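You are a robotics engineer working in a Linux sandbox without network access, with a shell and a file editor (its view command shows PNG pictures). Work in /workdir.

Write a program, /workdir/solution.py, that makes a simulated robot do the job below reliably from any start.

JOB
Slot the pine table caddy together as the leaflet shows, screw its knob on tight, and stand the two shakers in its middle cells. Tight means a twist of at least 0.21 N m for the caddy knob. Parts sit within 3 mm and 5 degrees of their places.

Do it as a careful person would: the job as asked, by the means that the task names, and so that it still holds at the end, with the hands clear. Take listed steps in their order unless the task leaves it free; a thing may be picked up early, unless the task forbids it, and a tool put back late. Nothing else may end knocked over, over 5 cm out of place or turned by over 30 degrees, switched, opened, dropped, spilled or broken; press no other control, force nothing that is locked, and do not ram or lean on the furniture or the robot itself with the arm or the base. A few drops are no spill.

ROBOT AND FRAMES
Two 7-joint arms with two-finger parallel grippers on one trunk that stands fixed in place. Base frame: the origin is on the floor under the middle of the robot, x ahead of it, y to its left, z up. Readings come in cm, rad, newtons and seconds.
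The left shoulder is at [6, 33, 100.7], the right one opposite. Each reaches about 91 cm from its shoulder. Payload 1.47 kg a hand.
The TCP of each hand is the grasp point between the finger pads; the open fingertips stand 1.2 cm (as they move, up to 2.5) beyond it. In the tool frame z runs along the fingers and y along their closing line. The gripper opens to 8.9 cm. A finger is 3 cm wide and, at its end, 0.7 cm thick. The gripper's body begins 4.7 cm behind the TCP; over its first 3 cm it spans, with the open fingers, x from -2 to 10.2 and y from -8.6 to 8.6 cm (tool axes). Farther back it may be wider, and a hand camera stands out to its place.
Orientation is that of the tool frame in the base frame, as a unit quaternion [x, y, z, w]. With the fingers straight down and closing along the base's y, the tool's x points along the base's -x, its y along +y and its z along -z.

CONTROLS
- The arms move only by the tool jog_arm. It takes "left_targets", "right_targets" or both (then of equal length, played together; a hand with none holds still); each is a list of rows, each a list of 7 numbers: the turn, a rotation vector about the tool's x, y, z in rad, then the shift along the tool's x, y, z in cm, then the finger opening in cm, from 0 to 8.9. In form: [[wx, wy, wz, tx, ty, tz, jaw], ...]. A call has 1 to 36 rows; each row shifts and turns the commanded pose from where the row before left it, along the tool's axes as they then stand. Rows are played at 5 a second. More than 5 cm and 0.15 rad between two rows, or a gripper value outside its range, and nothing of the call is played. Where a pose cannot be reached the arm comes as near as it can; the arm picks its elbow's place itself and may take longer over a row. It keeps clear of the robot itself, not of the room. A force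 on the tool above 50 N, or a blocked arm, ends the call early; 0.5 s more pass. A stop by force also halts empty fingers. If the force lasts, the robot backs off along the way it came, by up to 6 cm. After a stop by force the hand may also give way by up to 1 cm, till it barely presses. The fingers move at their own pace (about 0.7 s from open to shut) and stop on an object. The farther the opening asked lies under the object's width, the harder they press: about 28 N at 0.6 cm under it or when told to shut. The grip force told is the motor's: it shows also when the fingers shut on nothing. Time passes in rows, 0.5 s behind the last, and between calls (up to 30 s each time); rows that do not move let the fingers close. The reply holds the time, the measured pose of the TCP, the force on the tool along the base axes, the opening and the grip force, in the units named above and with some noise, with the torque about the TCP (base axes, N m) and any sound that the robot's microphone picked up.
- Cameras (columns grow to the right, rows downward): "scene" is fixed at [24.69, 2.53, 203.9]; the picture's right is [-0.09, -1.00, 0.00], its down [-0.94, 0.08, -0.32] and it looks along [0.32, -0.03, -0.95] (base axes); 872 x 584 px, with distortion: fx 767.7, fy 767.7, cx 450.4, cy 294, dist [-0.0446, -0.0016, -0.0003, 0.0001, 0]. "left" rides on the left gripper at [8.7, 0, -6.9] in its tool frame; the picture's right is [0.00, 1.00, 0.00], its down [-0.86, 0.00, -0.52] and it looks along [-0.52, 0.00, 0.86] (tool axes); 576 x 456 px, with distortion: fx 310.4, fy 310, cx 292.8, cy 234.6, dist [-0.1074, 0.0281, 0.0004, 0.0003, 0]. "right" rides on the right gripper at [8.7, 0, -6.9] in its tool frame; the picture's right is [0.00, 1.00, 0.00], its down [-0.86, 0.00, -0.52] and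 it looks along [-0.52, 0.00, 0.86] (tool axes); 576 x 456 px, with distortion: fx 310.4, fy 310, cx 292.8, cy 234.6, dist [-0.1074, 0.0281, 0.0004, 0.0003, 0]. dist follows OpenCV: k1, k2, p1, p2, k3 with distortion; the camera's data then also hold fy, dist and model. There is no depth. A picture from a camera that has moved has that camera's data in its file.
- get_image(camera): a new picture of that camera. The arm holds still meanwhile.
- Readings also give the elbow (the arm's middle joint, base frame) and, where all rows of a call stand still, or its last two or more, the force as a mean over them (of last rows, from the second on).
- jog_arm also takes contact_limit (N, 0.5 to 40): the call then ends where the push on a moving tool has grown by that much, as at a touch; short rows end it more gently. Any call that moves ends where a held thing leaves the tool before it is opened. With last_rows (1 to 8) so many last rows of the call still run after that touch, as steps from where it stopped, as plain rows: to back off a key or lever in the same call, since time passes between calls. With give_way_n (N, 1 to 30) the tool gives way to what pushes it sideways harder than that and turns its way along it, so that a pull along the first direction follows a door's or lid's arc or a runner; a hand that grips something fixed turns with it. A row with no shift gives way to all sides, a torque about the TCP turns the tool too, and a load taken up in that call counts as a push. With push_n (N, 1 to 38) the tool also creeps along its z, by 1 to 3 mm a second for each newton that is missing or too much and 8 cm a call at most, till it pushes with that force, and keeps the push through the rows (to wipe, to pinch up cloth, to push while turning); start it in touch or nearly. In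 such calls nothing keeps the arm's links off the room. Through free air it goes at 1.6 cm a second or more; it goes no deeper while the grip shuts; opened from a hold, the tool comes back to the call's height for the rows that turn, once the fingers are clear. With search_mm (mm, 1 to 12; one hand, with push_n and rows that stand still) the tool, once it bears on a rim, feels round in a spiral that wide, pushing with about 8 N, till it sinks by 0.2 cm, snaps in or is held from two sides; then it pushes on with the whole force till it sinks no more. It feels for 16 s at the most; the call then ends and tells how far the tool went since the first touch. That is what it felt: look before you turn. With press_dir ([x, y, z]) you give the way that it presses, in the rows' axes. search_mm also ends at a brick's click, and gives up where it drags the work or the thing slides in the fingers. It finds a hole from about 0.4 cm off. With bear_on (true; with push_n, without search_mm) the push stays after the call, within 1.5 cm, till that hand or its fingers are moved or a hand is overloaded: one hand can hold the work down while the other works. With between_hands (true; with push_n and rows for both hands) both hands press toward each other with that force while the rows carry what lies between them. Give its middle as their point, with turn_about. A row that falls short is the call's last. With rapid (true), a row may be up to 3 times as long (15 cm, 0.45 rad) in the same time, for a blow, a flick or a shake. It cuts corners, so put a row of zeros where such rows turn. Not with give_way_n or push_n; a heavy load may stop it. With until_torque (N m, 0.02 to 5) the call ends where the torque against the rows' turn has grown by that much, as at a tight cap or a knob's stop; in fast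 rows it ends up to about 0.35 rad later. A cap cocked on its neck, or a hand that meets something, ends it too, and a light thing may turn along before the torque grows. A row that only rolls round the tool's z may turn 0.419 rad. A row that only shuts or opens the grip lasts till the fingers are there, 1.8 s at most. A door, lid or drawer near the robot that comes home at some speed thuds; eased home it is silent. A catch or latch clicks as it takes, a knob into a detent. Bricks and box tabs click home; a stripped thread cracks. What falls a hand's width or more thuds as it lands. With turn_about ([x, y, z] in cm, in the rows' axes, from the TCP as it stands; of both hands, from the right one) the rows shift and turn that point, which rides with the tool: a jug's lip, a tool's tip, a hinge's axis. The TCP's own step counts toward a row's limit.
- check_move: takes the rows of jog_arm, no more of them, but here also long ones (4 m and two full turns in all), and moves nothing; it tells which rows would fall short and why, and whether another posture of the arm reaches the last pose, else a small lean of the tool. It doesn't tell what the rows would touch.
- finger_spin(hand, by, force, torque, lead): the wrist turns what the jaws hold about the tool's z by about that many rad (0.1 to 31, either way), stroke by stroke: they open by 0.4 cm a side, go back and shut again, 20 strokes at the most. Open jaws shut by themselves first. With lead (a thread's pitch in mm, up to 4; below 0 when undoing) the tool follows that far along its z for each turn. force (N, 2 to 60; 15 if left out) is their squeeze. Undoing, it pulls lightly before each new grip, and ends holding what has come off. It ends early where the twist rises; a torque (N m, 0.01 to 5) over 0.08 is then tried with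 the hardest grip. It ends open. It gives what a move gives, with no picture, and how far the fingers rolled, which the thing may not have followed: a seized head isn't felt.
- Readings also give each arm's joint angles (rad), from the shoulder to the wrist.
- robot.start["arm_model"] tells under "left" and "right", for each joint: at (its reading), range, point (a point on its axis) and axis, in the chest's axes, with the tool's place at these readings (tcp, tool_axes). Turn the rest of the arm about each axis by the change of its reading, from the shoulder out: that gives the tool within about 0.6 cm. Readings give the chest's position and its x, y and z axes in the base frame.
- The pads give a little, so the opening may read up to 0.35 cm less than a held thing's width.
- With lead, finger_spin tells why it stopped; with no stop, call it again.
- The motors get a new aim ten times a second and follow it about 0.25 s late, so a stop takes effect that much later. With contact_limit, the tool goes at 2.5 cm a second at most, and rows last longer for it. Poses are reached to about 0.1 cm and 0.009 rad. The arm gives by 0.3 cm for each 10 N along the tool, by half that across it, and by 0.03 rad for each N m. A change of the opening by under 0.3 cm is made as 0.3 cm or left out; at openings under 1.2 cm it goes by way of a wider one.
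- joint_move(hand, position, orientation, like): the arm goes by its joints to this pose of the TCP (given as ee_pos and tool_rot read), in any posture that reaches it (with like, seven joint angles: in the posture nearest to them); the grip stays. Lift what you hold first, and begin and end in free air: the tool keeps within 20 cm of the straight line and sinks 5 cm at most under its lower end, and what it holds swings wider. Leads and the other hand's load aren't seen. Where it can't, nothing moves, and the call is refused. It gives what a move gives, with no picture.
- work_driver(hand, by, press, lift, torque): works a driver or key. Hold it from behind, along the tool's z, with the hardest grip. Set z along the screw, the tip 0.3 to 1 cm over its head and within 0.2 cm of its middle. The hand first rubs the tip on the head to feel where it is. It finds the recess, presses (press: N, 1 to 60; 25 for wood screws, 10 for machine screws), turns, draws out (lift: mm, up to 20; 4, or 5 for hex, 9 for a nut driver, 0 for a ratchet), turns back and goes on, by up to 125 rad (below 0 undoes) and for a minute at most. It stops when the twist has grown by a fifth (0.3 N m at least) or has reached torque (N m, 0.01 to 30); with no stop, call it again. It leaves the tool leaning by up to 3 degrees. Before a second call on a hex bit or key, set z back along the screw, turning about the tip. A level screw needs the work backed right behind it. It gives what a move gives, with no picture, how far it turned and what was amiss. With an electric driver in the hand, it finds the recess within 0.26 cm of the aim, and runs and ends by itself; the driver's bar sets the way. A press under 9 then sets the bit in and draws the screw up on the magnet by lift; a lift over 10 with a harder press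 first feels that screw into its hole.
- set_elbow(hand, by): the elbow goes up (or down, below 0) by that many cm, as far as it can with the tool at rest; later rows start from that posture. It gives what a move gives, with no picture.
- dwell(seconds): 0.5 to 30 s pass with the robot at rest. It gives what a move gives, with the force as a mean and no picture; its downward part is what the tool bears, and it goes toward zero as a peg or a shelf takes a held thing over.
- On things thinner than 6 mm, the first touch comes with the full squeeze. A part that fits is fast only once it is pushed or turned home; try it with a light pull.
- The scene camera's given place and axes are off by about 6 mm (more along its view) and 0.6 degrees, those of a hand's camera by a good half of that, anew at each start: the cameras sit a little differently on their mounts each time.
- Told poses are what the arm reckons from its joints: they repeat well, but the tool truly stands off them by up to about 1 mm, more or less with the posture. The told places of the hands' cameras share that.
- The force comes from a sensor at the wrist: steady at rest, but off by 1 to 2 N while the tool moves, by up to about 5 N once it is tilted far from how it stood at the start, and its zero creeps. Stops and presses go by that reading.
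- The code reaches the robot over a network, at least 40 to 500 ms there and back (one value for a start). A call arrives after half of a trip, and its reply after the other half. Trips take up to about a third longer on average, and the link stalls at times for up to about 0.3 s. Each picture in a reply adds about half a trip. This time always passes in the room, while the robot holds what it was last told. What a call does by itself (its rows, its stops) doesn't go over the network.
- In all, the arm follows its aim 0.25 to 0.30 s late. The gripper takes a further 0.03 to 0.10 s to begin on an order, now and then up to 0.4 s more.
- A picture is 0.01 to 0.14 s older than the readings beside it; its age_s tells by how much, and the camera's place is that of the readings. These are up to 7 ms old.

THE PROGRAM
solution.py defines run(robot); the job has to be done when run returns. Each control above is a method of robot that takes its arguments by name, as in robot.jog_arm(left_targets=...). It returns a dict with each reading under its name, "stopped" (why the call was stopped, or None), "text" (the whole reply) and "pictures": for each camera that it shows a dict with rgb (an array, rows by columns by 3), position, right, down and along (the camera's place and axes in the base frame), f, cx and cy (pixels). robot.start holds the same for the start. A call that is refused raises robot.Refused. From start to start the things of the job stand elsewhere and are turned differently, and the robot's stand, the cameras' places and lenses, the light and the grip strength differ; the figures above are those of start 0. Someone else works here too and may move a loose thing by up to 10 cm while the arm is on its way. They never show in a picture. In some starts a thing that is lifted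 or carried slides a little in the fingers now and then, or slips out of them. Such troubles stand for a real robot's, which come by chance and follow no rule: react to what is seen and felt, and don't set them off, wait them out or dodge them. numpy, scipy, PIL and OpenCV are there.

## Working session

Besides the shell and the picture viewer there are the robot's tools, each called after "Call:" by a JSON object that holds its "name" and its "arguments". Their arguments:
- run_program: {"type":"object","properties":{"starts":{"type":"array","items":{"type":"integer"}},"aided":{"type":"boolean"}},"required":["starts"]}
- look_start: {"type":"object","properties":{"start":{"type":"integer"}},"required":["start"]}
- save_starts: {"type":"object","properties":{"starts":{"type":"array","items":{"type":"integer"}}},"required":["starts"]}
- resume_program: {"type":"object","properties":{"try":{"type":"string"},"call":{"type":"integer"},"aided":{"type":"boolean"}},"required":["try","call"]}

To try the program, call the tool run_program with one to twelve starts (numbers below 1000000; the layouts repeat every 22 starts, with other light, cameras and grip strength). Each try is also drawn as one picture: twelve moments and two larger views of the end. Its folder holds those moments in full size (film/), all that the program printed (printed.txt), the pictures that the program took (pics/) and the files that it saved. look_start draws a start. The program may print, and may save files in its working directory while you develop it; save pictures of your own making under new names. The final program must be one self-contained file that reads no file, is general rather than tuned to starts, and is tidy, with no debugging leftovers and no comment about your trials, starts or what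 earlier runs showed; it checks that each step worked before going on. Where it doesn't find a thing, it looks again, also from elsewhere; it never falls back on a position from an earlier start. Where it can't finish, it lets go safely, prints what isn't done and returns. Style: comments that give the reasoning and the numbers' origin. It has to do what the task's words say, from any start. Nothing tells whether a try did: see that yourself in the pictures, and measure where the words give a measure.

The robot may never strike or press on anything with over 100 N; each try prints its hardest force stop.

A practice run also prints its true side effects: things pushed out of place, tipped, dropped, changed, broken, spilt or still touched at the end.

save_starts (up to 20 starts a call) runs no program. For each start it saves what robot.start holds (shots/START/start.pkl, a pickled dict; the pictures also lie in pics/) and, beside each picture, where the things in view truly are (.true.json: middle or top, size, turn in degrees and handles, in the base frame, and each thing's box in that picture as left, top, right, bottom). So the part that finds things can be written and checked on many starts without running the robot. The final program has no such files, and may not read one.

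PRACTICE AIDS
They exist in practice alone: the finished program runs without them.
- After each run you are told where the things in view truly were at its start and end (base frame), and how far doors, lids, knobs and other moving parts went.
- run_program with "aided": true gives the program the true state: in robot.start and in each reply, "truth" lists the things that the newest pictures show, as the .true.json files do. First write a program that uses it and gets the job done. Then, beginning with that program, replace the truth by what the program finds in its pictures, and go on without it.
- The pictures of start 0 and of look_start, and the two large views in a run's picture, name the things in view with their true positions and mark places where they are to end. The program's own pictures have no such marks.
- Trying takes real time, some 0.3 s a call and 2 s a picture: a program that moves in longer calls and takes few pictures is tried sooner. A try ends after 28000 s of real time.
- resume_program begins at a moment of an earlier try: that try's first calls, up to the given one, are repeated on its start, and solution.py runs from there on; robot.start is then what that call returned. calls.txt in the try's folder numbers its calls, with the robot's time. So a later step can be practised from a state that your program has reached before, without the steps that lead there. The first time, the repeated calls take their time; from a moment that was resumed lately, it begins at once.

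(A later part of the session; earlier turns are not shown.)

```bash
cd /workdir; cat src/40_scene.py
```

```text
# ---------------------------------------------------------------- what is where

# How far a fit may move things, as standard deviations (cm, rad).
UPRIGHT = vec(0.5, 0.5, 0.15, 0, 0, 3 * DEG)
LOOSE = vec(0.5, 0.5, 0.5, 6 * DEG, 6 * DEG, 6 * DEG)
ARM_ERROR = vec(0.05, 0.05, 0.05, 0.001, 0.001, 0.001)
MOUNT_ERROR = vec(0.5, 0.5, 0.5, 0.01, 0.01, 0.01)
SHOWN = 0.3     # things that are there score 0.4 to 0.8 in a picture, look-alikes under 0.25


def is_turned(body):
    return isinstance(body.shapes[0], Turned)


def lean(body):
    return angle_between(body.world().R[:, 2], EZ)


def stands(body):
    return lean(body) < 25 * DEG


def lying(body, height):
    """A turned body on its side about the origin, its top toward x, on a face at this height.
    The knob's bulb is thicker than its foot; a shaker's cap is thinner than its glass."""
    tilt, middle = (86, 1.42) if body.shapes is KNOB else (92, 1.9)
    R = rot(EY * tilt * DEG)
    return Frame(EZ * (height + middle) - R @ body.pivot, R)


class Scene:
    """The program's belief about the table, kept up to date from pictures."""

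    def __init__(self):
        self.mat = Body("cutting board", MAT)
        # The leaflet leans back from just behind the cutting board; the hands stay out of there.
        steps = [block(x, 60, -45, 45, -2, z) for x, z in ((19, 6), (22, 14), (25, 27))]
        self.backdrop = Body("leaflet", steps, parent=self.mat)
        self.floor = new_floor()
        self.long_rack, long_boards = new_rack("long rack", 19, 15.6, [
            ("side rail", SIDE_RAIL, -6), ("side rail", SIDE_RAIL, 0), ("middle rail", MIDDLE_RAIL, 6)])
        self.short_rack, self.cross_boards = new_rack("short rack", 11, 19.2, [
            ("cross board", CROSS_BOARD, y) for y in (7.8, 2.6, -2.6, -7.8)])
        self.side_rails, self.middle_rail = long_boards[:2], long_boards[2]
        self.boards = long_boards + self.cross_boards
        self.knob = new_knob()
        self.shakers = [new_shaker("salt shaker", "white"), new_shaker("pepper shaker", "dark")]
        self.known = []     # the bodies that have been found
        self.scores = {}    # for the last fit: {body: (agreement of its edges, points seen)}

    def top(self):
        """Height of the cutting board's top."""
        return self.mat.t[2]

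    def support(self, point):
        """Height of what is under a point: the cutting board or the table."""
        on_mat = (np.abs(self.mat.into(point)) < self.mat.high)[:2].all()
        return self.top() - (0 if on_mat else MAT_THICK)

    def family(self, body):
        """A body and all that rides with it."""
        return [b for b in dict.fromkeys([body, *self.boards, self.knob, *self.shakers])
                if body in b.chain()]

    def besides(self, bodies):
        return [b for b in self.known if b not in bodies]

    def forget(self, body):
        self.known = self.besides(self.family(body))

    def room(self, points, ignore=()):
        """Each point's distance from the table and all that is on it."""
        table = points[:, 2] - self.top() + MAT_THICK + 100 * (self.mat in ignore)
        bodies = [b for b in [*self.known, self.backdrop] if b not in ignore]
        return np.min([table, *(body.distance(points) for body in bodies)], 0)

    def clearance(self, balls, ignore=()):
        return (self.room(balls[:, :3], ignore) - balls[:, 3]).min(initial=np.inf)

    # -- fitting

    def lay(self, body):
        """Give a lying turned body the height and slant at which it rests on what is under it."""
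        pose, shape = body.world(), body.shapes[0]
        h = np.linspace(0.4, shape.h[-1] - 0.4, 15)
        drops = np.arange(1.5, -3.0, -0.04)
        centres = pose.out(h[:, None] * EZ)[:, None] + drops[:, None] * EZ
        room = self.room(centres.reshape(-1, 3), [body]).reshape(len(h), -1)
        touch = room < shape.radius(h)[:, None]
        touch[:, -1] = True
        z = centres[np.arange(len(h)), touch.argmax(1), 2]
        # It lies on the two points, one each side of its middle, that hold the middle highest.
        middle = body.pivot[2]
        slopes = [(z[i], (z[j] - z[i]) / (h[j] - h[i]), h[i]) for i in range(8) for j in range(8, 15)]
        height, slope = max((z0 + slope * (middle - h0), slope) for z0, slope, h0 in slopes)
        R = spin(heading(pose.R[:, 2])) @ rot(EY * np.arccos(np.clip(slope, -0.6, 0.6)))
        body.put(Frame(np.r_[body.middle()[:2], height] - R @ body.pivot, R))

    def settle(self, body, views, wide=1.0):
        """Fit a body and what rides with it to the views; returns how well it shows (0 to 1)."""
        group = self.family(body)
        others, shift = self.besides(group), (wide, 0.125)
        if body.tipped:
            sweep(views, group, others, body, {0: shift, 1: shift, 2: shift}, 24)
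            sweep(views, group, others, body, {k: (9 * DEG, 1.5 * DEG) for k in (3, 4, 5)})
            free = LOOSE
        elif stands(body):
            turn = {} if is_turned(body) else {5: (3 * DEG, 0.75 * DEG)}
            sweep(views, group, others, body, {0: shift, 1: shift, 2: (0.3, 0.3), **turn}, 24)
            free = UPRIGHT
        else:
            for _ in range(2):      # its own x axis points down
                self.lay(body)
                sweep(views, group, others, body, {1: shift, 2: shift, 3: (12 * DEG, 3 * DEG)}, 24)
            self.lay(body)
            free = vec(0.1, 0.5, 0.5, 6 * DEG, 1.5 * DEG, 0)
        self.adjust(views, group, {body: free})
        return self.judge(group, views)

    def adjust(self, views, bodies, free, blurs=(2, 1.2, 0.8)):
        """Fit the bodies to the views; those that ride with another keep within their play."""
        riders = [b for b in bodies if b.home]
        self.scores = fit(views, bodies, self.known, {**{b: b.play for b in riders}, **free}, blurs,
                          {b: b.home for b in riders if b not in free})

    def judge(self, bodies, views):
        """One figure for the edges (of the last fit) and the colours of some bodies."""
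        seen = sum(self.scores[b][1] for b in bodies)
        edges = sum(self.scores[b][0] * self.scores[b][1] for b in bodies) / (seen + 10)
        shown = [b for b in bodies if self.scores[b][1] > 0.1 * seen] or bodies
        return edges * ramp(np.mean([colour_match(views, b, self.known) for b in shown]), 0.15, 0.6)

    def calibrate(self, views):
        """Find the cameras' mounting errors: all views have to show the same rigid things."""
        roots = [self.mat, self.floor, self.long_rack, self.short_rack]
        bodies = sum(map(self.family, roots), [])
        for view in views:
            sweep([view], bodies, [], view.slack, {2: (1.2, 0.3), 3: (0.05, 0.005), 4: (0.05, 0.005)}, 24)
            fit([view], bodies, [], {view.slack: 2 * MOUNT_ERROR}, (3, 1.5))
        free = {**{v.mount: MOUNT_ERROR for v in views}, **{v.slack: ARM_ERROR for v in views},
                **{b: UPRIGHT * [1, 1, 4, 1, 1, 1] for b in roots}}
        self.adjust(views, bodies, free, (1.5,))
        for view in views:
            view.slack.put(Frame())
        self.adjust(views, bodies, free)
        self.mat.t[2] = self.floor.t[2]     # the floor's edges are the sharper ones
        return self.judge(bodies[1:], views)

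    # -- searching

    def find_mat(self, views):
        """The green rectangle; the height at which it has its true size is its height."""
        green = np.any([Plan(view).map(75.0, "green") > 127 for view in views], 0)
        mask = cv2.morphologyEx(green.astype(np.uint8), cv2.MORPH_OPEN, np.ones((3, 3)))
        # Things that stand on the board cut its green into pieces, so join these first.
        _, labels, stats, _ = cv2.connectedComponentsWithStats(cv2.dilate(mask, np.ones((15, 15))))
        if len(stats) < 2:
            return False
        i, j = np.nonzero(mask * (labels == 1 + np.argmax(stats[1:, cv2.CC_STAT_AREA])))
        corners = cv2.boxPoints(cv2.minAreaRect(np.c_[Plan.X[i], Plan.Y[j]].astype(np.float32)))
        short, long = sorted([corners[1] - corners[0], corners[2] - corners[1]], key=norm)
        scale = norm(short) / 33
        if not (0.8 < scale < 1.25 and abs(norm(long) - 72) < 12):
            return False
        eye = np.mean([v.camera().t for v in views], 0)
        self.mat.put(Frame(eye + (np.r_[corners.mean(0), 75.0] - eye) / scale,
                           spin(wrap(heading(short), np.pi))))
        self.known = [self.mat]
        sweep(views, [self.mat], [], self.mat, {1: (2, 0.2), 2: (2.4, 0.2)})
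        # The cameras aren't calibrated yet, so each view may be off by their mounting error.
        free = {self.mat: UPRIGHT * [4, 4, 20, 1, 1, 1], **{v.slack: MOUNT_ERROR for v in views}}
        return fit(views, [self.mat], [], free, (5, 3, 2, 1))[self.mat][0] > SHOWN

    def rests(self, body):
        """The ways a body may rest on the table, each as (pose about the origin, yaws to try)."""
        top = self.top()
        if not is_turned(body):
            period = np.pi if body is not self.long_rack else 2 * np.pi
            return [(Frame(EZ * top), np.arange(0, period, 4 * DEG))]
        upright = [(Frame(EZ * z), [0.0]) for z in (top, top - MAT_THICK)]
        return upright + [(lying(body, top - MAT_THICK / 2), np.arange(0, 2 * np.pi, 10 * DEG))]

    def possible(self, body):
        """Whether the body would be on the table near the cutting board, and in nothing else."""
        pose = body.world()
        x, y, _ = self.mat.into(body.middle())
        floats = stands(body) and abs(pose.t[2] - self.support(body.middle())) > 0.8
        solid = np.vstack([body.balls, np.r_[body.pivot, 0.7]])
        ignore = [self.mat, self.backdrop, *self.family(body)]
        return (-24 < x < 19 and abs(y) < 62 and not floats
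                and self.clearance(pose.carry(solid), ignore) > -0.9)

    def find(self, body, plans, checks=()):
        """Search plans for a body. The best few places are fitted, also to the views `checks`."""
        before, views = body.world(), [*(plan.view for plan in plans), *checks]
        body.home, queue, best = None, [], (SHOWN, None)
        self.forget(body)
        for rest, yaws in self.rests(body):
            body.put(rest)
            marks, places = template(self.family(body)), []
            hits = [hit for plan in plans for hit in plan.search(marks, yaws, 25)]
            for _, place in sorted(hits, key=lambda hit: -hit[0]):
                body.put(place @ rest)
                new = all(np.greater(place.apart(p), (1.0, 20 * DEG)).any() for p in places)
                if new and len(places) < 4 and self.possible(body):
                    queue.append((len(places), body.world()))
                    places.append(place)
        for _, pose in sorted(queue, key=lambda entry: entry[0]):
            body.put(pose)
            score = self.settle(body, views, 0.6)
            if score > best[0] and self.possible(body):
                best = score, body.world()
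            if best[0] > 0.6:
                break
        body.put(best[1] or before)
        self.known += self.family(body) if best[1] else []
        return best[0] if best[1] else 0.0
```

```bash
cd /workdir; cat src/50_arm.py src/60_crew.py
```

```text
# ---------------------------------------------------------------- the arms

HAND_LENGTH, WRIST_OFFSET = 24.7, 7.6   # TCP to wrist along and across the tool (arm model)
STRETCH = 63.4                          # shoulder to wrist; the elbow is straight at 64.9
CAMERA = vec(8.7, 0, -6.9)              # in the tool frame
CAMERA_TILT = 31 * DEG                  # the tool's tilt at which the camera looks straight down
ROW_TURN = 0.14                         # a row may turn 0.15 rad


class Dropped(Trouble):
    """A held thing has left the fingers."""

    def __init__(self, body):
        super().__init__(f"the {body.name} slipped out of the fingers")
        self.body = body


class Blocked(Trouble):
    """A hand met something on its way."""


class Arm:
    def __init__(self, robot, side):
        self.robot, self.side, self.sign = robot, side, 1 if side == "left" else -1
        start = robot.start
        model = start["arm_model"][side]
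        chest = Frame(start["chest position"], np.array(start["chest axes"]).T)
        self.q0, self.limits = np.array(model["at"]), np.array(model["range"]).T
        self.joints, self.axes = chest.out(model["point"]), unit(model["axis"] @ chest.R.T)
        self.tool0 = chest @ Frame(model["tcp"], np.array(model["tool_axes"]).T)
        self.shoulder = self.joints[0]
        aside = self.shoulder + vec(39, 12 * self.sign, 4)      # beside the work, above all of it
        self.rest = Frame(aside, tool_axes(self.azimuth(aside), 20 * DEG))
        self.tool, self.mount = Frame(), Frame()    # measured pose; the camera's mounting error
        self.pinch = Frame(parent=self.tool)        # a held thing rides with this and may slide
        self.held, self.other = None, None
        self.jaw, self.jaw_sent = OPEN, None        # the opening asked for
        self.read(start)

    def read(self, reply):
        turn = Rotation.from_quat(reply[self.side + "_tool_rot"]).as_matrix()
        self.tool.put(Frame(reply[self.side + "_ee_pos"], turn))
        self.q = np.array(reply[self.side + "_joint angles"])
        self.gap = reply[self.side + "_finger_gap"]

    # -- what the arm can reach

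    def forward(self, q):
        """The tool's pose and its derivatives by the joint angles."""
        link, axes, points = Frame(), [], []
        for joint, axis, angle in zip(self.joints, self.axes, q - self.q0):
            axes.append(link.R @ axis)
            points.append(link.out(joint))
            R = rot(axis * angle)
            link = link @ Frame(joint - R @ joint, R)
        pose = link @ self.tool0
        return pose, np.vstack([np.cross(axes, pose.t - points).T, np.transpose(axes)])

    def posture(self, pose):
        """Joint angles for a pose with the elbow up and the forearm hardly rolled, or None."""
        low, high = self.limits + [[0.1], [-0.1]]
        ease = vec(1, 1, 0.5, 1, 0.5, 1, 2)     # roll the tool rather than swing the elbow
        for wrist in (1.0, -0.8):
            q = vec(self.azimuth(pose.t) * self.axes[0, 2], 0.4, 0, 1.7, 0, wrist, 0)
            for _ in range(60):
                now, J = self.forward(q)
                miss = np.r_[pose.t - now.t, 30 * rotvec(pose.R @ now.R.T)]  # 1 rad counts as 30 cm
                if norm(miss) < 0.05:
                    break
                J = J * ease * vec(1, 1, 1, 30, 30, 30)[:, None]
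                step = ease * (J.T @ np.linalg.solve(J @ J.T + 2 * np.eye(6), miss))
                q += step * min(1, 0.4 / np.abs(step).max())
                q[:6] = np.clip(q[:6], low[:6], high[:6])
            q[6] = wrap(q[6])
            if norm(miss) < 0.05 and low[6] < q[6] < high[6] and abs(q[4]) < 1.7:
                return q
        return None

    def azimuth(self, point):
        return heading(point - self.shoulder)

    def spare(self, pose):
        """How much farther (cm) the arm could stretch at this pose."""
        z = pose.R[:, 2]
        d = pose.t - HAND_LENGTH * z - self.shoulder
        return STRETCH - np.hypot(d @ z, norm(d - z * (d @ z)) - WRIST_OFFSET)

    def twist(self, pose):
        """About how far the last joint is from the middle of its range (175 degrees each way)."""
        across = pose.R[:, 1]
        return wrap(heading(vec(-across[1], across[0])) - self.azimuth(pose.t))

    def strain(self, pose, rise=0.0):
        """How awkward a pose and the way up from it are for this arm; infinite if too much so."""
        spare = min(self.spare(pose), self.spare(pose.moved(EZ * rise)))
        twist = abs(self.twist(pose)) / DEG
        _, sideways, up = pose.R[:, 2] @ spin(self.azimuth(pose.t))
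        sideways = np.arcsin(min(abs(sideways), 1)) / DEG
        if spare < -0.3 or twist > 150 or sideways > 55 or up > 0.1:
            return np.inf
        crossing = max(10 - self.sign * pose.t[1], 0)       # into the other arm's half
        return (0.3 * max(3 - spare, 0) + (twist / 110) ** 4 + (sideways / 45) ** 2
                + (1 + up) ** 2 + 0.02 * crossing)

    def path(self, a, b):
        """Close poses from a to b, turning the way that keeps the last joint within its range."""
        yaws = [self.azimuth(p.t) + self.twist(p) for p in (a, b)]
        a, b = (Frame(p.t, spin(-yaw) @ p.R) for p, yaw in zip((a, b), yaws))
        distance, angle = a.apart(b)
        n = int(max(distance / 1.5, angle / (6 * DEG), abs(yaws[1] - yaws[0]) / (6 * DEG))) + 1
        poses = [(a.toward(b, s), yaws[0] + s * (yaws[1] - yaws[0])) for s in np.arange(1, n + 1) / n]
        return [self.leaned(Frame(p.t, spin(yaw) @ p.R)) for p, yaw in poses]

    def leaned(self, pose):
        """The pose, leaned toward the shoulder as far as it takes to bring it within reach."""
        axis = spin(self.azimuth(pose.t)) @ -EY
        for _ in range(40):
            if self.spare(pose) >= -0.3:
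                break
            pose = Frame(pose.t, rot(axis * DEG) @ pose.R)
        return pose

    def balls(self, pose=None, gap=None):
        """Hand, wrist and forearm as balls in the base frame."""
        pose = pose or self.tool
        z = pose.R[:, 2]
        out = spin(self.azimuth(pose.t)) @ vec(1, 0, 1)
        wrist = pose.t - HAND_LENGTH * z - WRIST_OFFSET * unit(out - z * (out @ z))
        bend = np.sqrt(max(33 ** 2 - (norm(wrist - self.shoulder) / 2) ** 2, 0))
        elbow = (wrist + self.shoulder) / 2 + EZ * bend
        forearm = [np.r_[wrist + s * (elbow - wrist), 5.5] for s in (0, 0.25, 0.5, 0.75)]
        return np.vstack([pose.carry(hand_balls(round(self.gap if gap is None else gap, 1))), forearm])

    def load(self, pose):
        """The held thing as balls, with the tool at this pose."""
        if not self.held:
            return np.zeros((0, 4))
        return (pose @ self.in_hand()).carry(self.held.balls)

    def swept(self, poses, gap=None):
        """Hand, arm and load as balls, at all of these poses."""
        return np.vstack([self.balls(p, gap) for p in poses] + [self.load(p) for p in poses])

    def in_hand(self):
        return self.pinch @ self.held

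    # -- moving

    def call(self, control, **arguments):
        try:
            reply = getattr(self.robot, control)(**arguments)
        except self.robot.Refused as refusal:
            raise Trouble(f"{control} was refused: {refusal}") from None
        self.read(reply)
        self.other.read(reply)
        stopped = reply["stopped"] or ""
        if "left the tool" in stopped and control == "jog_arm":
            self.call("dwell", seconds=0.6)     # the fingers need that long to close on nothing
        for arm in (self, self.other):
            if arm.held and arm.gap < 0.25:
                raise Dropped(arm.let_go())
        return stopped

    def play(self, rows, **options):
        """Play rows of (turn, shift); returns why they were stopped, if they were."""
        if self.jaw != self.jaw_sent:       # a row of its own lasts till the fingers are there
            rows = [np.zeros(6), *rows]
        rows, self.jaw_sent = [[*map(float, row), float(self.jaw)] for row in rows], self.jaw
        for first in range(0, len(rows), 36):
            stopped = self.call("jog_arm", **{self.side + "_targets": rows[first:first + 36]}, **options)
            if stopped:
                return stopped
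        return ""

    @staticmethod
    def rows(leg, pace):
        """Rows along a list of poses, starting and ending gently."""
        effort = np.cumsum([0] + [max(np.divide(a.apart(b), (pace, ROW_TURN))) + 1e-9
                                  for a, b in zip(leg, leg[1:])])
        steps = [0.5] + [1] * int(np.ceil(effort[-1] - 1.25)) + [0.5, 0.25] if effort[-1] > 0.6 else [1]
        marks = np.interp(np.cumsum(steps) / sum(steps) * effort[-1], effort, np.arange(len(leg)))
        index = np.minimum(marks.astype(int), len(leg) - 2)
        poses = [leg[0]] + [leg[i].toward(leg[i + 1], m - i) for i, m in zip(index, marks)]
        moves = [a.inverse() @ b for a, b in zip(poses, poses[1:])]
        return [np.r_[rotvec(move.R), move.t] for move in moves]

    def move(self, *legs, pace=None, **options):
        """Go through poses, or lists of poses that are passed without slowing down."""
        rows, at = [], self.tool.world()
        for leg in legs:
            leg = [at, *(leg if isinstance(leg, list) else [leg])]
            rows += self.rows(leg, pace or (3.0 if self.held else 4.5))
            at = leg[-1]
        # A row at rest lets the arm, which follows 0.3 s late, arrive before it is read.
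        return self.play(rows + [np.zeros(6)], **options)

    def go(self, *legs, **options):
        """A move through free air that has to arrive."""
        goal = legs[-1][-1] if isinstance(legs[-1], list) else legs[-1]
        stopped = self.move(*legs, **options)
        if "passed its limit" in stopped:
            raise Blocked(f"the {self.side} hand met something: {stopped}")
        if not self.at(goal) and self.at(goal, 1.5, 6 * DEG):
            stopped = self.move(goal, **options)
        if not self.at(goal):
            raise Trouble(f"the {self.side} hand didn't arrive: {stopped or 'it fell short'}")

    def at(self, pose, distance=0.35, angle=1.3 * DEG):
        return np.all(np.less(self.tool.apart(pose), (distance, angle)))

    def feel(self, goal, force, pace=0.3, enough=0.0):
        """Go straight on till something resists; returns how much of the way is left.

        The force reading wavers while the tool moves, so a stop with more than `enough` of
        the way left counts only if a second try gets no farther.
        """
        way, left = unit(goal.t - self.tool.t), np.inf
        for _ in range(5):
            stopped = self.move(goal, pace=pace, contact_limit=force)
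            before, left = left, (goal.t - self.tool.t) @ way
            if not stopped or left <= enough or before - left < 0.1:
                break
        return left

    def swing_to(self, pose):
        """Go by the joints into the elbow-up posture; only for high poses in free air."""
        q = self.posture(pose)
        like = {} if q is None else {"like": q.tolist()}
        self.call("joint_move", hand=self.side, position=pose.t.tolist(),
                  orientation=Rotation.from_matrix(pose.R).as_quat().tolist(), **like)

    def wound_up(self):
        """Whether shoulder, upper arm or forearm have rolled far toward their limits."""
        return np.abs(self.q[[0, 2, 4]]).max() > 1.9

    def set_jaw(self, opening):
        self.jaw, self.jaw_sent = opening, None
        self.play([])

    def hold(self, body, point):
        """Note that the body is in the fingers, which touch it round this point."""
        pose = body.world()
        self.pinch.put(Frame(point, self.tool.R), self.tool)
        body.put(pose, self.pinch)
        self.pinch.t[1] = 0     # the fingers have centred it
        self.held, body.home, body.tipped = body, None, False

    def let_go(self):
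        body, self.held = self.held, None
        body.put(body.world())
        return body

    def look(self):
        picture = self.robot.get_image(camera=self.side)["pictures"][self.side]
        hands = [Body("hand", hand_shapes(round(a.gap, 1)), a.tool.t, a.tool.R) for a in (self, self.other)]
        return View(picture, self.mount, hands)


def camera_pose(target, yaw, slope, distance, raised=0.0):
    """The tool pose that puts the camera `distance` from a target, seeing it `slope` from the
    vertical toward `yaw`, and `raised` above the picture's middle, clear of the fingers."""
    R = tool_axes(yaw, CAMERA_TILT + slope - raised)
    return Frame(target - distance * tool_axes(yaw, slope)[:, 2] - R @ CAMERA, R)


# ---------------------------------------------------------------- getting about and looking

SAFE = 1.5      # room kept round hand and load while they travel
APART = 2.5     # room kept between the two arms


def between(a, b):
    """The least room between two sets of balls."""
    b = b[(np.abs(b[:, :3] - a[:, :3].mean(0)) < np.ptp(a[:, :3], axis=0) + 20).all(1)]
    return (cdist(a[:, :3], b[:, :3]) - a[:, 3:] - b[:, 3]).min(initial=20.0)


class Crew:
    """Both arms, moving among the things of the scene and keeping the scene up to date."""

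    def __init__(self, robot):
        self.scene = Scene()
        self.arms = left, right = Arm(robot, "left"), Arm(robot, "right")
        left.other, right.other = right, left
        self.worker = None      # the arm that last took something

    def ways(self, arm, start, goal, detour):
        """Ways between two poses, the short ones first, each as (up, across, down) poses.
        A detour draws the hand back toward its shoulder at one end or both."""
        inward = spin(arm.azimuth(goal.t)) @ -EX
        yield [], [start, goal], []
        for back, on in [(0, 0)] + [(0, 12), (12, 0), (12, 12), (20, 20)] * detour:
            for rise in np.arange(0, 26, 1.5):
                height = max(start.t[2], goal.t[2]) + rise
                a, b = (p.moved(EZ * (height - p.t[2])) for p in (start, goal))
                across = [a] + [a.moved(back * inward)] * bool(back) + [b.moved(on * inward)]
                across += [goal.moved(on * inward), goal] * bool(on)
                yield ([start, a] * int(height > start.t[2] + 0.05), across,
                       [b, goal] * int(height > goal.t[2] + 0.05 and not on))

    def route(self, arm, goal, detour=False):
        """The first way to a pose that keeps clear of things and of the other arm, as
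        (legs up and across, leg down); None if there is none."""
        start = arm.tool.world()
        ignore = self.scene.family(arm.held) if arm.held else []
        other = arm.other.swept([arm.other.tool])
        apart = min(APART, between(arm.swept([start]), other) - 0.2)
        crossings = 0
        for way in self.ways(arm, start, goal, detour):
            up, across, down = ([arm.path(a, b) for a, b in zip(p, p[1:])] for p in way)
            if self.scene.clearance(arm.swept(sum(across, [arm.leaned(way[1][0])])), ignore) >= SAFE:
                if between(arm.swept(sum(up + across + down, [])[::-2]), other) > apart:
                    return up + across, down
                crossings += 1
                if crossings > 1 and not detour:
                    break
        return None

    def travel(self, arm, goal, jaw=None):
        """Take a hand to a pose; the other hand makes way if it has to and can."""
        if jaw is not None and not arm.held:
            arm.jaw = jaw
        for last in (False, True):
            if arm.at(goal, 0.1, 0.5 * DEG) and arm.jaw == arm.jaw_sent:
                return
            way = self.route(arm, goal)
            if not way and arm.other.jaw > 0 and goal is not arm.rest:
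                self.withdraw(arm.other)
            way = way or self.route(arm, goal, True)
            if not way:
                raise Trouble(f"there is no free way for the {arm.side} hand")
            try:
                arm.go(*way[0])
                return arm.go(*way[1]) if way[1] else None
            except (Dropped, Blocked):
                raise
            except Trouble:
                if last:
                    raise
                self.unwind(arm)

    def withdraw(self, arm):
        """Send a hand out of the way."""
        self.travel(arm, arm.rest, OPEN)
        if arm.wound_up():
            self.unwind(arm)

    def unwind(self, arm):
        """Bring an arm that has drifted toward its joints' limits back to the plain posture."""
        # A move by the joints may dip 5 cm, and what is held hangs up to 12 cm under the hand.
        lift = self.scene.top() + (34 if arm.held else 24) - arm.tool.t[2]
        if lift > 0:
            arm.move(arm.path(arm.tool.world(), arm.tool.moved(EZ * lift)))
        arm.swing_to(arm.rest)

    # -- looking

    def vantage(self, arm, target, slopes, distance, across=None, avoid=None):
        """The best pose to see a point from, as (cost, pose).

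        across: a direction that is not to be seen end on; avoid: balls to keep away from.
        """
        options = []
        for turn, slope, extra in itertools.product(range(-45, 46, 15), slopes, (0, 4, 8)):
            yaw = arm.azimuth(target) + turn * DEG
            pose = camera_pose(target, yaw, slope * DEG, distance + extra, 7 * DEG)
            end_on = 0 if across is None else abs(across @ spin(yaw) @ EX)
            cost = arm.strain(pose) + 0.1 * extra + 0.02 * abs(slope - slopes[0])
            options.append((cost + 8 * max(end_on - 0.7, 0), pose))
        for cost, pose in sorted(options, key=lambda option: option[0]):
            if cost < np.inf and self.is_free(arm, pose, avoid) and arm.posture(pose) is not None:
                return cost, pose
        return np.inf, None

    def is_free(self, arm, pose, avoid=None):
        balls = arm.balls(pose, OPEN)
        return (self.scene.clearance(balls) > SAFE
                and (avoid is None or between(balls, avoid) > APART + 0.5))

    def look_at(self, target, slopes, distance):
        """A picture of a point, by the hand that gets there best; None if neither does."""
        options = [(*self.vantage(arm, target, slopes, distance), arm) for arm in self.arms if not arm.held]
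        _, pose, arm = min(options, key=lambda option: option[0])
        if pose is None:
            return None
        self.travel(arm, pose, OPEN)
        self.worker = None
        return arm.look()

    def sees(self, body, views, wide=1.0):
        """Whether the body, with what it rides on, shows about where it is believed to be.
        If so, the belief is corrected."""
        root = body.chain()[-1]
        group = self.scene.family(root)
        before = [Frame(b.t, b.R) for b in group]
        if self.scene.settle(root, views, wide) > SHOWN and self.scene.judge([body], views) > 0.8 * SHOWN:
            return True
        for b, pose in zip(group, before):
            b.put(b.parent.world() @ pose if b.parent else pose, b.parent)
        return False

    def overview(self, spots):
        """Pictures straight down; each spot is the camera's place in the cutting board's axes."""
        views, self.worker = [], None
        for arm in self.arms:
            if arm.held:
                self.withdraw(arm)
        for x, y, height in spots:
            arm = self.arms[int(y < 0)]
            arm = arm.other if arm.held else arm
            pose = arm.leaned(camera_pose(self.scene.mat.out((x, y, 0)), 0, 0, height))
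            if arm.strain(pose, -1) < np.inf:
                self.travel(arm, pose, OPEN)
                views.append(arm.look())
        return views

    def locate(self, body, views=()):
        """Find a thing anew: in the given views, else from above, else from nearer by."""
        self.scene.forget(body)
        for spots in ([], [(-9, 19, 43), (-9, -22, 43)], [(-3, 9, 33), (-12, -9, 33)],
                      [(-8, 42, 38), (-8, -44, 38)], [(-13, 14, 33), (2, -22, 33)]):
            views = self.overview(spots) if spots else views
            if views and self.scene.find(body, [Plan(view) for view in views]):
                # Something small is confirmed from close by, and from another side.
                near = is_turned(body) and self.look_at(body.middle(), (25, 10, 40), 21)
                if not near or self.sees(body, [near]):
                    return
                self.scene.forget(body)
        raise Trouble(f"the {body.name} is nowhere to be seen")

    def take_stock(self, lost=None):
        """Look over the whole table, and find what isn't where it was."""
        scene = self.scene
        if lost:
            scene.forget(lost)
        views = self.overview([(-9, 19, 43), (-9, -22, 43)])
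        things = [scene.floor, scene.long_rack, scene.short_rack, *scene.shakers, scene.knob, *scene.boards]
        loose = [b for b in things if b.parent is None]
        for body in loose:
            if body in scene.known and not self.sees(body, views):
                scene.forget(body)
        for body in loose:
            if body not in scene.known:
                self.locate(body, views)

    def survey(self):
        """Find the cutting board and the kit, and calibrate both hand cameras on them."""
        scene = self.scene
        # From 43 cm up, two pictures cover all of the table that the arms can work on.
        for x, y in ((60, 6), (56, -6), (56, 18)):
            for arm in self.arms:
                arm.swing_to(camera_pose(vec(x, y + 22 * arm.sign, 75), 0, 0, 43))
            views = [arm.look() for arm in self.arms]
            plans = [Plan(view) for view in views]
            if scene.find_mat(views) and all(
                    scene.find(b, plans) for b in (scene.floor, scene.long_rack, scene.short_rack)):
                break
        else:
            raise Trouble("the cutting board with the kit on it is nowhere to be seen")
        # Tilting and rolling a hand tells its camera's error from that of the things' places.
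        for arm in self.arms:
            self.withdraw(arm.other)
            toward = arm.azimuth(scene.floor.t)
            place = scene.floor.t + spin(toward) @ vec(-14, 0, 21.5)
            for tilt, roll in ((50, 0), (25, 80), (15, 0), (25, -80)):
                R = tool_axes(toward, tilt * DEG) @ spin(roll * DEG)
                self.travel(arm, arm.leaned(Frame(place + 3 * EZ * bool(roll), R)), OPEN)
                views.append(arm.look())
        if scene.calibrate(views) < 1.5 * SHOWN:
            raise Trouble("the pictures don't agree with each other")
        for body in (*scene.shakers, scene.knob):
            scene.forget(body)
        for body in (*scene.shakers, scene.knob):
            self.locate(body, views[:2])
```

```bash
cd /workdir; cat src/70_handling.py
```

```text
# ---------------------------------------------------------------- taking and placing

SLIDE = vec(0.4, 0.03, 0.4, 0.5 * DEG, 5 * DEG, 0.5 * DEG)  # of a thing between the pads
ROLL = vec(0, 0, 0, 2 * DEG, 0, 2 * DEG)                    # a round thing may also roll there
OTHER_ARM = vec(0.15, 0.15, 0.15, 0.003, 0.003, 0.003)      # how far the two arms disagree

# A way to hold a thing: tool pose, the point between the pads, its width there, the opening.
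Grip = collections.namedtuple("Grip", "pose point width opening cost")
# A pose for a thing, with the height over it from which it has to go straight down.
Goal = collections.namedtuple("Goal", "pose entry cost")


def upright_grips(body):
    """From above: a shaker by its cap, the knob by its bulb, the floor by its post."""
    # The pads reach 2.4 cm beyond the TCP. Only the tips take a cap, so that the palm stays
    # above the knob when the shaker stands in its cell.
    tcp, height, width, tilts = {
        "knob": (6.1, 5.8, 3.1, (0, 10, 20, 30)),
        "caddy floor": (7.4, 6.5, 0.6, (10, 20, 30, 40)),
    }.get(body.name, (SHAKER_HEIGHT + 0.3, 8.5, 3.5, (0, 8, 16, 24, 32)))
    point = body.world().out(EZ * height)
    for yaw, tilt, room in itertools.product(range(0, 360, 15), tilts, (2.4, 1.2)):
        R = tool_axes(yaw * DEG, tilt * DEG)
        yield Grip(Frame(point - (tcp - height) * R[:, 2], R), point, width, width + room, 0.6 / room)


def lying_grips(body):
    """Across a lying knob or shaker, near its top; the tips reach just past its axis."""
    height, width = (5.8, 3.1) if body.shapes is KNOB else (6.0, 3.8)
    pose = body.world()
    point, toward = pose.out(EZ * height), heading(pose.R[:, 2])
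    for side, skew, tilt, back, shift, room in itertools.product(
            (0, 180), (0, -12, 12), (-30, -20, -10, 0, 15, 30), (1.3, 1.8), (0, -0.7, 0.7), (2.2, 1.2)):
        R = tool_axes(toward + (side + skew) * DEG, tilt * DEG)
        cost = 0.6 / room + 0.04 * abs(skew) + 0.7 * abs(shift) + 1.5 * (back - 1.3)
        yield Grip(Frame(point - R @ vec(shift, 0, back), R), point, width, width + room, cost)


def board_grips(body):
    """By the faces, over the middle of the upper edge, with the camera looking along it."""
    pose, (_, half, height) = body.world(), body.high
    for side, tilt, x in itertools.product((0, 180), (10, 20, 30, 40), (0, -1, -2.5)):
        along = pose.R @ spin(side * DEG)
        tool = Frame(pose.t + along @ vec(x, 0, height - 0.6), along @ tool_axes(0, tilt * DEG))
        yield Grip(tool, tool.out(1.2 * EZ), 2 * half, 2 * half + 2.4, 0.01 * abs(tilt - 25) - 0.2 * x)


def grips(body):
    if is_turned(body):
        return upright_grips(body) if stands(body) else lying_grips(body)
    return upright_grips(body) if body.shapes is FLOOR else board_grips(body)


def turns(pose, count):
    """The pose turned about the vertical through its origin, in equal steps."""
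    return [Frame(pose.t, spin(2 * np.pi * k / count) @ pose.R, pose.parent) for k in range(count)]


class Handling(Crew):

    def crowding(self, arm, pose, gaps, ignore):
        """How tight it is round a hand that comes down to this pose; infinite if too tight."""
        balls = [arm.balls(pose.moved(EZ * rise), gap) for rise in (0, 2, 4) for gap in gaps]
        room = self.scene.clearance(np.vstack(balls), ignore)
        return np.inf if room < 0.08 else 0.5 / (min(room, 2) + 0.2)

    def best_goal(self, arm, body, in_hand, width, goals, limit=np.inf):
        """The goal that suits an arm holding the body in this way, as (cost, goal)."""
        back, best = in_hand.inverse(), (limit, None)
        poses = [goal.pose.world() @ back for goal in goals]
        costs = [goal.cost + arm.strain(pose, goal.entry + 1) for goal, pose in zip(goals, poses)]
        for i in np.argsort(costs)[:30]:
            if costs[i] + 0.2 >= best[0]:
                break
            cost = costs[i] + self.crowding(arm, poses[i], (width, width + 1.2), [body])
            if cost < best[0]:
                best = cost, goals[i]
        return best

    def plan(self, body, goals, shun=()):
        """The arm and grip that suit both the thing's place and one of the goals, or None.
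        Grips near the tool poses in `shun` have failed and are taken only for want of others."""
        options = []
        for grip in grips(body):
            failed = sum(np.all(np.less(grip.pose.apart(p), (2, 8 * DEG))) for p in shun)
            options += [(grip.cost + 2 * failed + arm.strain(grip.pose, 3), arm, grip) for arm in self.arms]
        limit, best = 30.0, None
        for cost, arm, grip in sorted(options, key=lambda option: option[0]):
            if cost + 0.4 >= limit:
                break
            cost += self.crowding(arm, grip.pose, (grip.width, grip.opening), [body])
            if cost + 0.2 < limit:
                in_hand = grip.pose.inverse() @ body.world()
                rest, goal = self.best_goal(arm, body, in_hand, grip.width, goals, limit - cost - 0.1)
                if goal and arm.posture(grip.pose) is not None:
                    limit, best = cost + rest, (arm, grip)
        return best

    def take(self, body, goals):
        """Pick a thing up in a way that suits the goals. Returns the arm, or None if none does."""
        shun = []
        for _ in range(7):
            for arm in self.arms:
                if arm.held is body:
                    return arm
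            choice = self.plan(body, goals(), shun)
            if not choice:
                return None
            arm, grip = choice
            if arm is not self.worker:
                self.withdraw(arm.other)
                self.worker = arm
            # Look once more with the fingers just above it: someone may have moved it meanwhile.
            before = body.world()
            top = (before.carry(body.balls) @ vec(0, 0, 1, 1)).max()
            tips = (grip.pose.carry(hand_balls(1.0)) @ vec(0, 0, 1, -1)).min()
            hover = grip.pose.moved(EZ * (top + SAFE + 0.3 - tips))
            self.travel(arm, arm.leaned(hover), OPEN)
            if not self.sees(body, [arm.look()]):
                self.take_stock(body if body.parent is None else None)
                continue
            moved = body.world() @ before.inverse()
            grip = grip._replace(pose=moved @ grip.pose, point=moved.out(grip.point))
            if np.all(np.less(body.world().apart(before), (0.8, 8 * DEG))) and not self.close_on(arm, body, grip):
                shun.append(grip.pose)
        raise Trouble(f"the {body.name} couldn't be taken")

    def close_on(self, arm, body, grip):
        """Come down round a thing, shut the fingers and lift it; says whether that worked."""
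        hover = grip.pose.moved(EZ * (arm.tool.t[2] - grip.pose.t[2]))
        arm.jaw = grip.opening
        arm.go(arm.path(arm.tool.world(), arm.leaned(hover)))
        arm.move(arm.path(hover, grip.pose), pace=0.5, contact_limit=6)
        if arm.at(grip.pose, 0.3, 2 * DEG):
            arm.set_jaw(0)
            if -0.4 < arm.gap - grip.width < 0.3 and arm.gap > 0.3:
                self.origin = body.world()
                arm.hold(body, grip.point)
                arm.go(arm.tool.moved(2.5 * EZ), pace=1.5)
                return True
            arm.jaw = grip.opening
        arm.move(arm.path(arm.tool.world(), hover))
        return False

    def choose(self, arm, goals):
        """The best of the goals for the thing as it now sits in the fingers."""
        _, goal = self.best_goal(arm, arm.held, arm.in_hand(), arm.gap, goals)
        if not goal:
            raise Trouble(f"the {arm.held.name} can't be brought to its place as it is held")
        return goal

    def sight_held(self, arm, views):
        """Find how the held thing sits in the fingers: it can slide and swing between the pads."""
        scene, body, pinch = self.scene, arm.held, arm.pinch
        others, before, results = scene.besides([body]), Frame(pinch.t, pinch.R), []
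        for slant in (0, -12, 12, -24, 24):
            pinch.t, pinch.R = before.t.copy(), before.R @ rot(EY * slant * DEG)
            sweep(views, [body], others, pinch, {0: (1, 0.125), 2: (1, 0.125), 4: (6 * DEG, DEG)}, 24)
            scene.adjust(views, [body], {pinch: SLIDE + ROLL * is_turned(body)})
            results.append((scene.scores[body][0], pinch.t, pinch.R))
            if results[-1][0] > 0.55:
                break
        score, pinch.t, pinch.R = max(results, key=lambda result: result[0])
        if score < 0.8 * SHOWN:
            pinch.t, pinch.R = before.t, before.R
        return score

    def release(self, arm):
        """Open the fingers as far as there is room, and rise clear of the thing."""
        body = arm.let_go()
        for room in (2.4, 1.8, 1.2):
            arm.jaw = round(arm.gap + room, 1)
            if self.scene.clearance(arm.balls(gap=arm.jaw), [body]) > 0.4:
                break
        top = (body.world().carry(body.balls) @ vec(0, 0, 1, 1)).max()
        tips = (arm.balls(gap=1.0) @ vec(0, 0, 1, -1)).min()
        start = arm.tool.world()
        arm.move(arm.path(start, start.moved(EZ * (top + SAFE + 0.5 - tips))), pace=1.5)
        arm.set_jaw(OPEN)

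    def set_down(self, body, goals):
        """Carry a thing to one of some places on the table; says whether any could be reached."""
        arm = self.take(body, goals)
        if not arm:
            return False
        goal = self.choose(arm, goals())

        def over(rise):
            return goal.pose.moved(EZ * rise) @ arm.in_hand().inverse()

        self.travel(arm, arm.leaned(over(2)))
        self.sight_held(arm, [arm.look()])
        arm.go(arm.leaned(over(1)))
        # The table is felt for, as the thing may have slid in the fingers unseen.
        if arm.feel(over(-1), 4, enough=1.3) > 1.7:
            raise Trouble(f"the {body.name} met something above the table")
        self.release(arm)
        if stands(body):
            body.put(Frame(np.r_[body.t[:2], goal.pose.t[2]], swing(body.R[:, 2], EZ) @ body.R))
        if not self.sees(body, [arm.look()]):
            self.take_stock(body)
        return True

    # -- fitting parts into the caddy

    def post_watcher(self, arm, goal):
        """Have the free hand watch from the side, where the working hand's camera is blind."""
        watcher, body, seat = arm.other, arm.held, goal.pose.world()
        target = seat.t + EZ * (goal.entry + 1.5)
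        lowest = seat @ arm.in_hand().inverse()
        avoid = arm.swept([arm.tool, lowest, lowest.moved(EZ * (goal.entry + 5))], OPEN)
        across = arm.tool.R[:, 2] if is_turned(body) else seat.R[:, 0]
        eye = (watcher.tool @ Frame(CAMERA, rot(-EY * CAMERA_TILT))).into(target)
        facing = unit((target - watcher.tool.out(CAMERA)) * [1, 1, 0])
        if (norm(eye) < 36 and abs(eye[1]) < 0.4 * eye[2] and -0.2 < eye[0] / eye[2] < 0.45
                and abs(facing @ across) < 0.85 and watcher.gap > 8
                and self.is_free(watcher, watcher.tool, avoid)):
            return
        _, pose = self.vantage(watcher, target, (45, 35, 55), 25, across, avoid)
        if pose is None:
            raise Trouble(f"there is no place to watch the {body.name} from")
        self.travel(watcher, pose, OPEN)

    def sight_caddy(self, arm):
        """Locate the caddy with both cameras, in this arm's reckoning; returns the views."""
        scene = self.scene
        views = own, side = arm.look(), arm.other.look()
        caddy = scene.family(scene.floor)
        if not self.sees(scene.floor, views, 0.6):
            raise Trouble("the caddy isn't where it was")
        scene.adjust(views, caddy, {scene.floor: UPRIGHT, side.slack: OTHER_ARM})
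        return views

    def line_up(self, arm, pose):
        """Look and correct till the held thing hangs at a pose given in the floor's axes."""
        scene, body = self.scene, arm.held
        for _ in range(4):
            views = self.sight_caddy(arm)
            if self.sight_held(arm, views) < 0.8 * SHOWN:
                raise Trouble(f"the {body.name} doesn't show in the fingers")
            scene.adjust(views, [*scene.family(scene.floor), body], {
                scene.floor: UPRIGHT, views[1].slack: OTHER_ARM, arm.pinch: SLIDE + ROLL * is_turned(body)})
            now, wanted = body.world(), pose.world()
            ends = np.array([body.low, body.high]) * [1, 0, 1]
            miss = np.abs(now.out(ends) - wanted.out(ends)).max(0)
            if np.all(miss < (0.06, 0.06, 0.2)):    # the joints have 0.75 mm of play each way
                return
            arm.go(arm.leaned(wanted @ arm.in_hand().inverse()), pace=1.5)

    def fit_in(self, body, goals, aside=0.0):
        """Lower a part into its place in the caddy; says whether any place could be reached.

        aside: how far outward it keeps till the last centimetre.
        """
        arm = self.take(body, lambda: goals)
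        if not arm:
            return False
        goal = self.choose(arm, goals)
        seat = goal.pose
        out = unit(seat.t * [1, 1, 0]) * aside

        def over(rise, outward=1.0):
            return Frame(seat.t + EZ * rise + out * outward, seat.R, seat.parent)

        def tool(pose):
            return pose.world() @ arm.in_hand().inverse()

        self.travel(arm, arm.leaned(tool(over(goal.entry + 2.2, 4))))
        self.post_watcher(arm, goal)
        for _ in range(3):
            self.line_up(arm, over(goal.entry + 0.5))
            if not aside or arm.feel(tool(over(0.8)), 5, 0.5, 0.2) < 0.2:
                if aside:
                    arm.go(tool(over(0.7, 0)))
                arm.feel(tool(over(-0.3, 0)), 5, 0.4 if goal.entry > 2 else 0.2, 0.5)
            high = body.world().t[2] - seat.world().t[2]
            if 0.2 < high < goal.entry - 0.3 and not aside:     # it has gone in, but rubs
                arm.feel(tool(over(-0.3, 0)), 12, 0.2, 0.5)
                high = body.world().t[2] - seat.world().t[2]
            if high < 0.35:
                self.release(arm)
                body.put(seat.world(), seat.parent)
                self.verify(arm, body, seat)
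                return True
            start = arm.tool.world()
            arm.go(arm.path(start, start.moved(EZ * (goal.entry + 1 - high))), pace=1.5)
        raise Trouble(f"the {body.name} stops {high:.1f} cm above its place")

    def offset(self, body, seat, views):
        """Measure how far a part is from its seat: (largest shift of its ends, slant), or None."""
        scene, turned = self.scene, is_turned(body)
        body.home = None
        others = scene.besides([body])
        sweep(views, [body], others, body, {0: (0.5, 0.1), 1: (0.5, 0.1), 2: (1.2, 0.1)}, 24)
        free = vec(0.2, 0.2, 0.4, 3 * DEG, 3 * DEG, 0 if turned else DEG)
        scene.adjust(views, [body], {body: free})
        if scene.judge([body], views) < 0.8 * SHOWN:
            return None
        ends = [body.pivot + s * EX * body.high * (not turned) for s in (-1, 1)]
        shift = norm(body.out(ends) - seat.out(ends), axis=1).max()
        return shift, angle_between(body.R[:, 2], seat.R[:, 2])

    def verify(self, arm, body, seat):
        """Check in pictures that a part sits in its place, pressing it home if it stands proud."""
        for _ in range(3):
            offset = self.offset(body, seat, self.sight_caddy(arm))
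            if offset is None:
                body.put(body.world())
                self.take_stock(body)
                raise Trouble(f"the {body.name} isn't in its place")
            if offset[0] < 0.22 and offset[1] < 3.5 * DEG:   # 3 mm and 5 degrees are allowed
                body.home, body.play = Frame(seat.t, seat.R), JOINT_PLAY * (3 if is_turned(body) else 1)
                return
            if is_turned(body) or not self.press(arm, body):
                break
        raise Trouble(f"the {body.name} sits {offset[0]:.1f} cm off its place")

    def press(self, arm, board):
        """Press on a board's higher end with the shut fingers; says whether that could be done."""
        pose, (length, _, height) = board.world(), board.high
        end = np.sign(pose.R[2, 0]) * (5 if abs(pose.R[2, 0]) > 0.5 * DEG else 1.8)
        point, options = pose.out((end, 0, height)), []
        for side, tilt in itertools.product((90, 270), (0, 10, 20)):    # the tips lie across it
            R = tool_axes(heading(pose.R[:, 0]) + side * DEG, tilt * DEG)
            tool = Frame(point - fingertip(0) * R[:, 2], R)
            options.append((arm.strain(tool, 3) + 0.03 * tilt + self.crowding(arm, tool, [0], [board]), tool))
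        cost, tool = min(options, key=lambda option: option[0])
        if cost == np.inf:
            return False
        self.travel(arm, tool.moved(2.5 * EZ), 0)
        arm.feel(tool.moved(-2 * EZ), 12, 0.3, 2)
        arm.move(tool.moved(4 * EZ))
        arm.set_jaw(OPEN)
        return True
```

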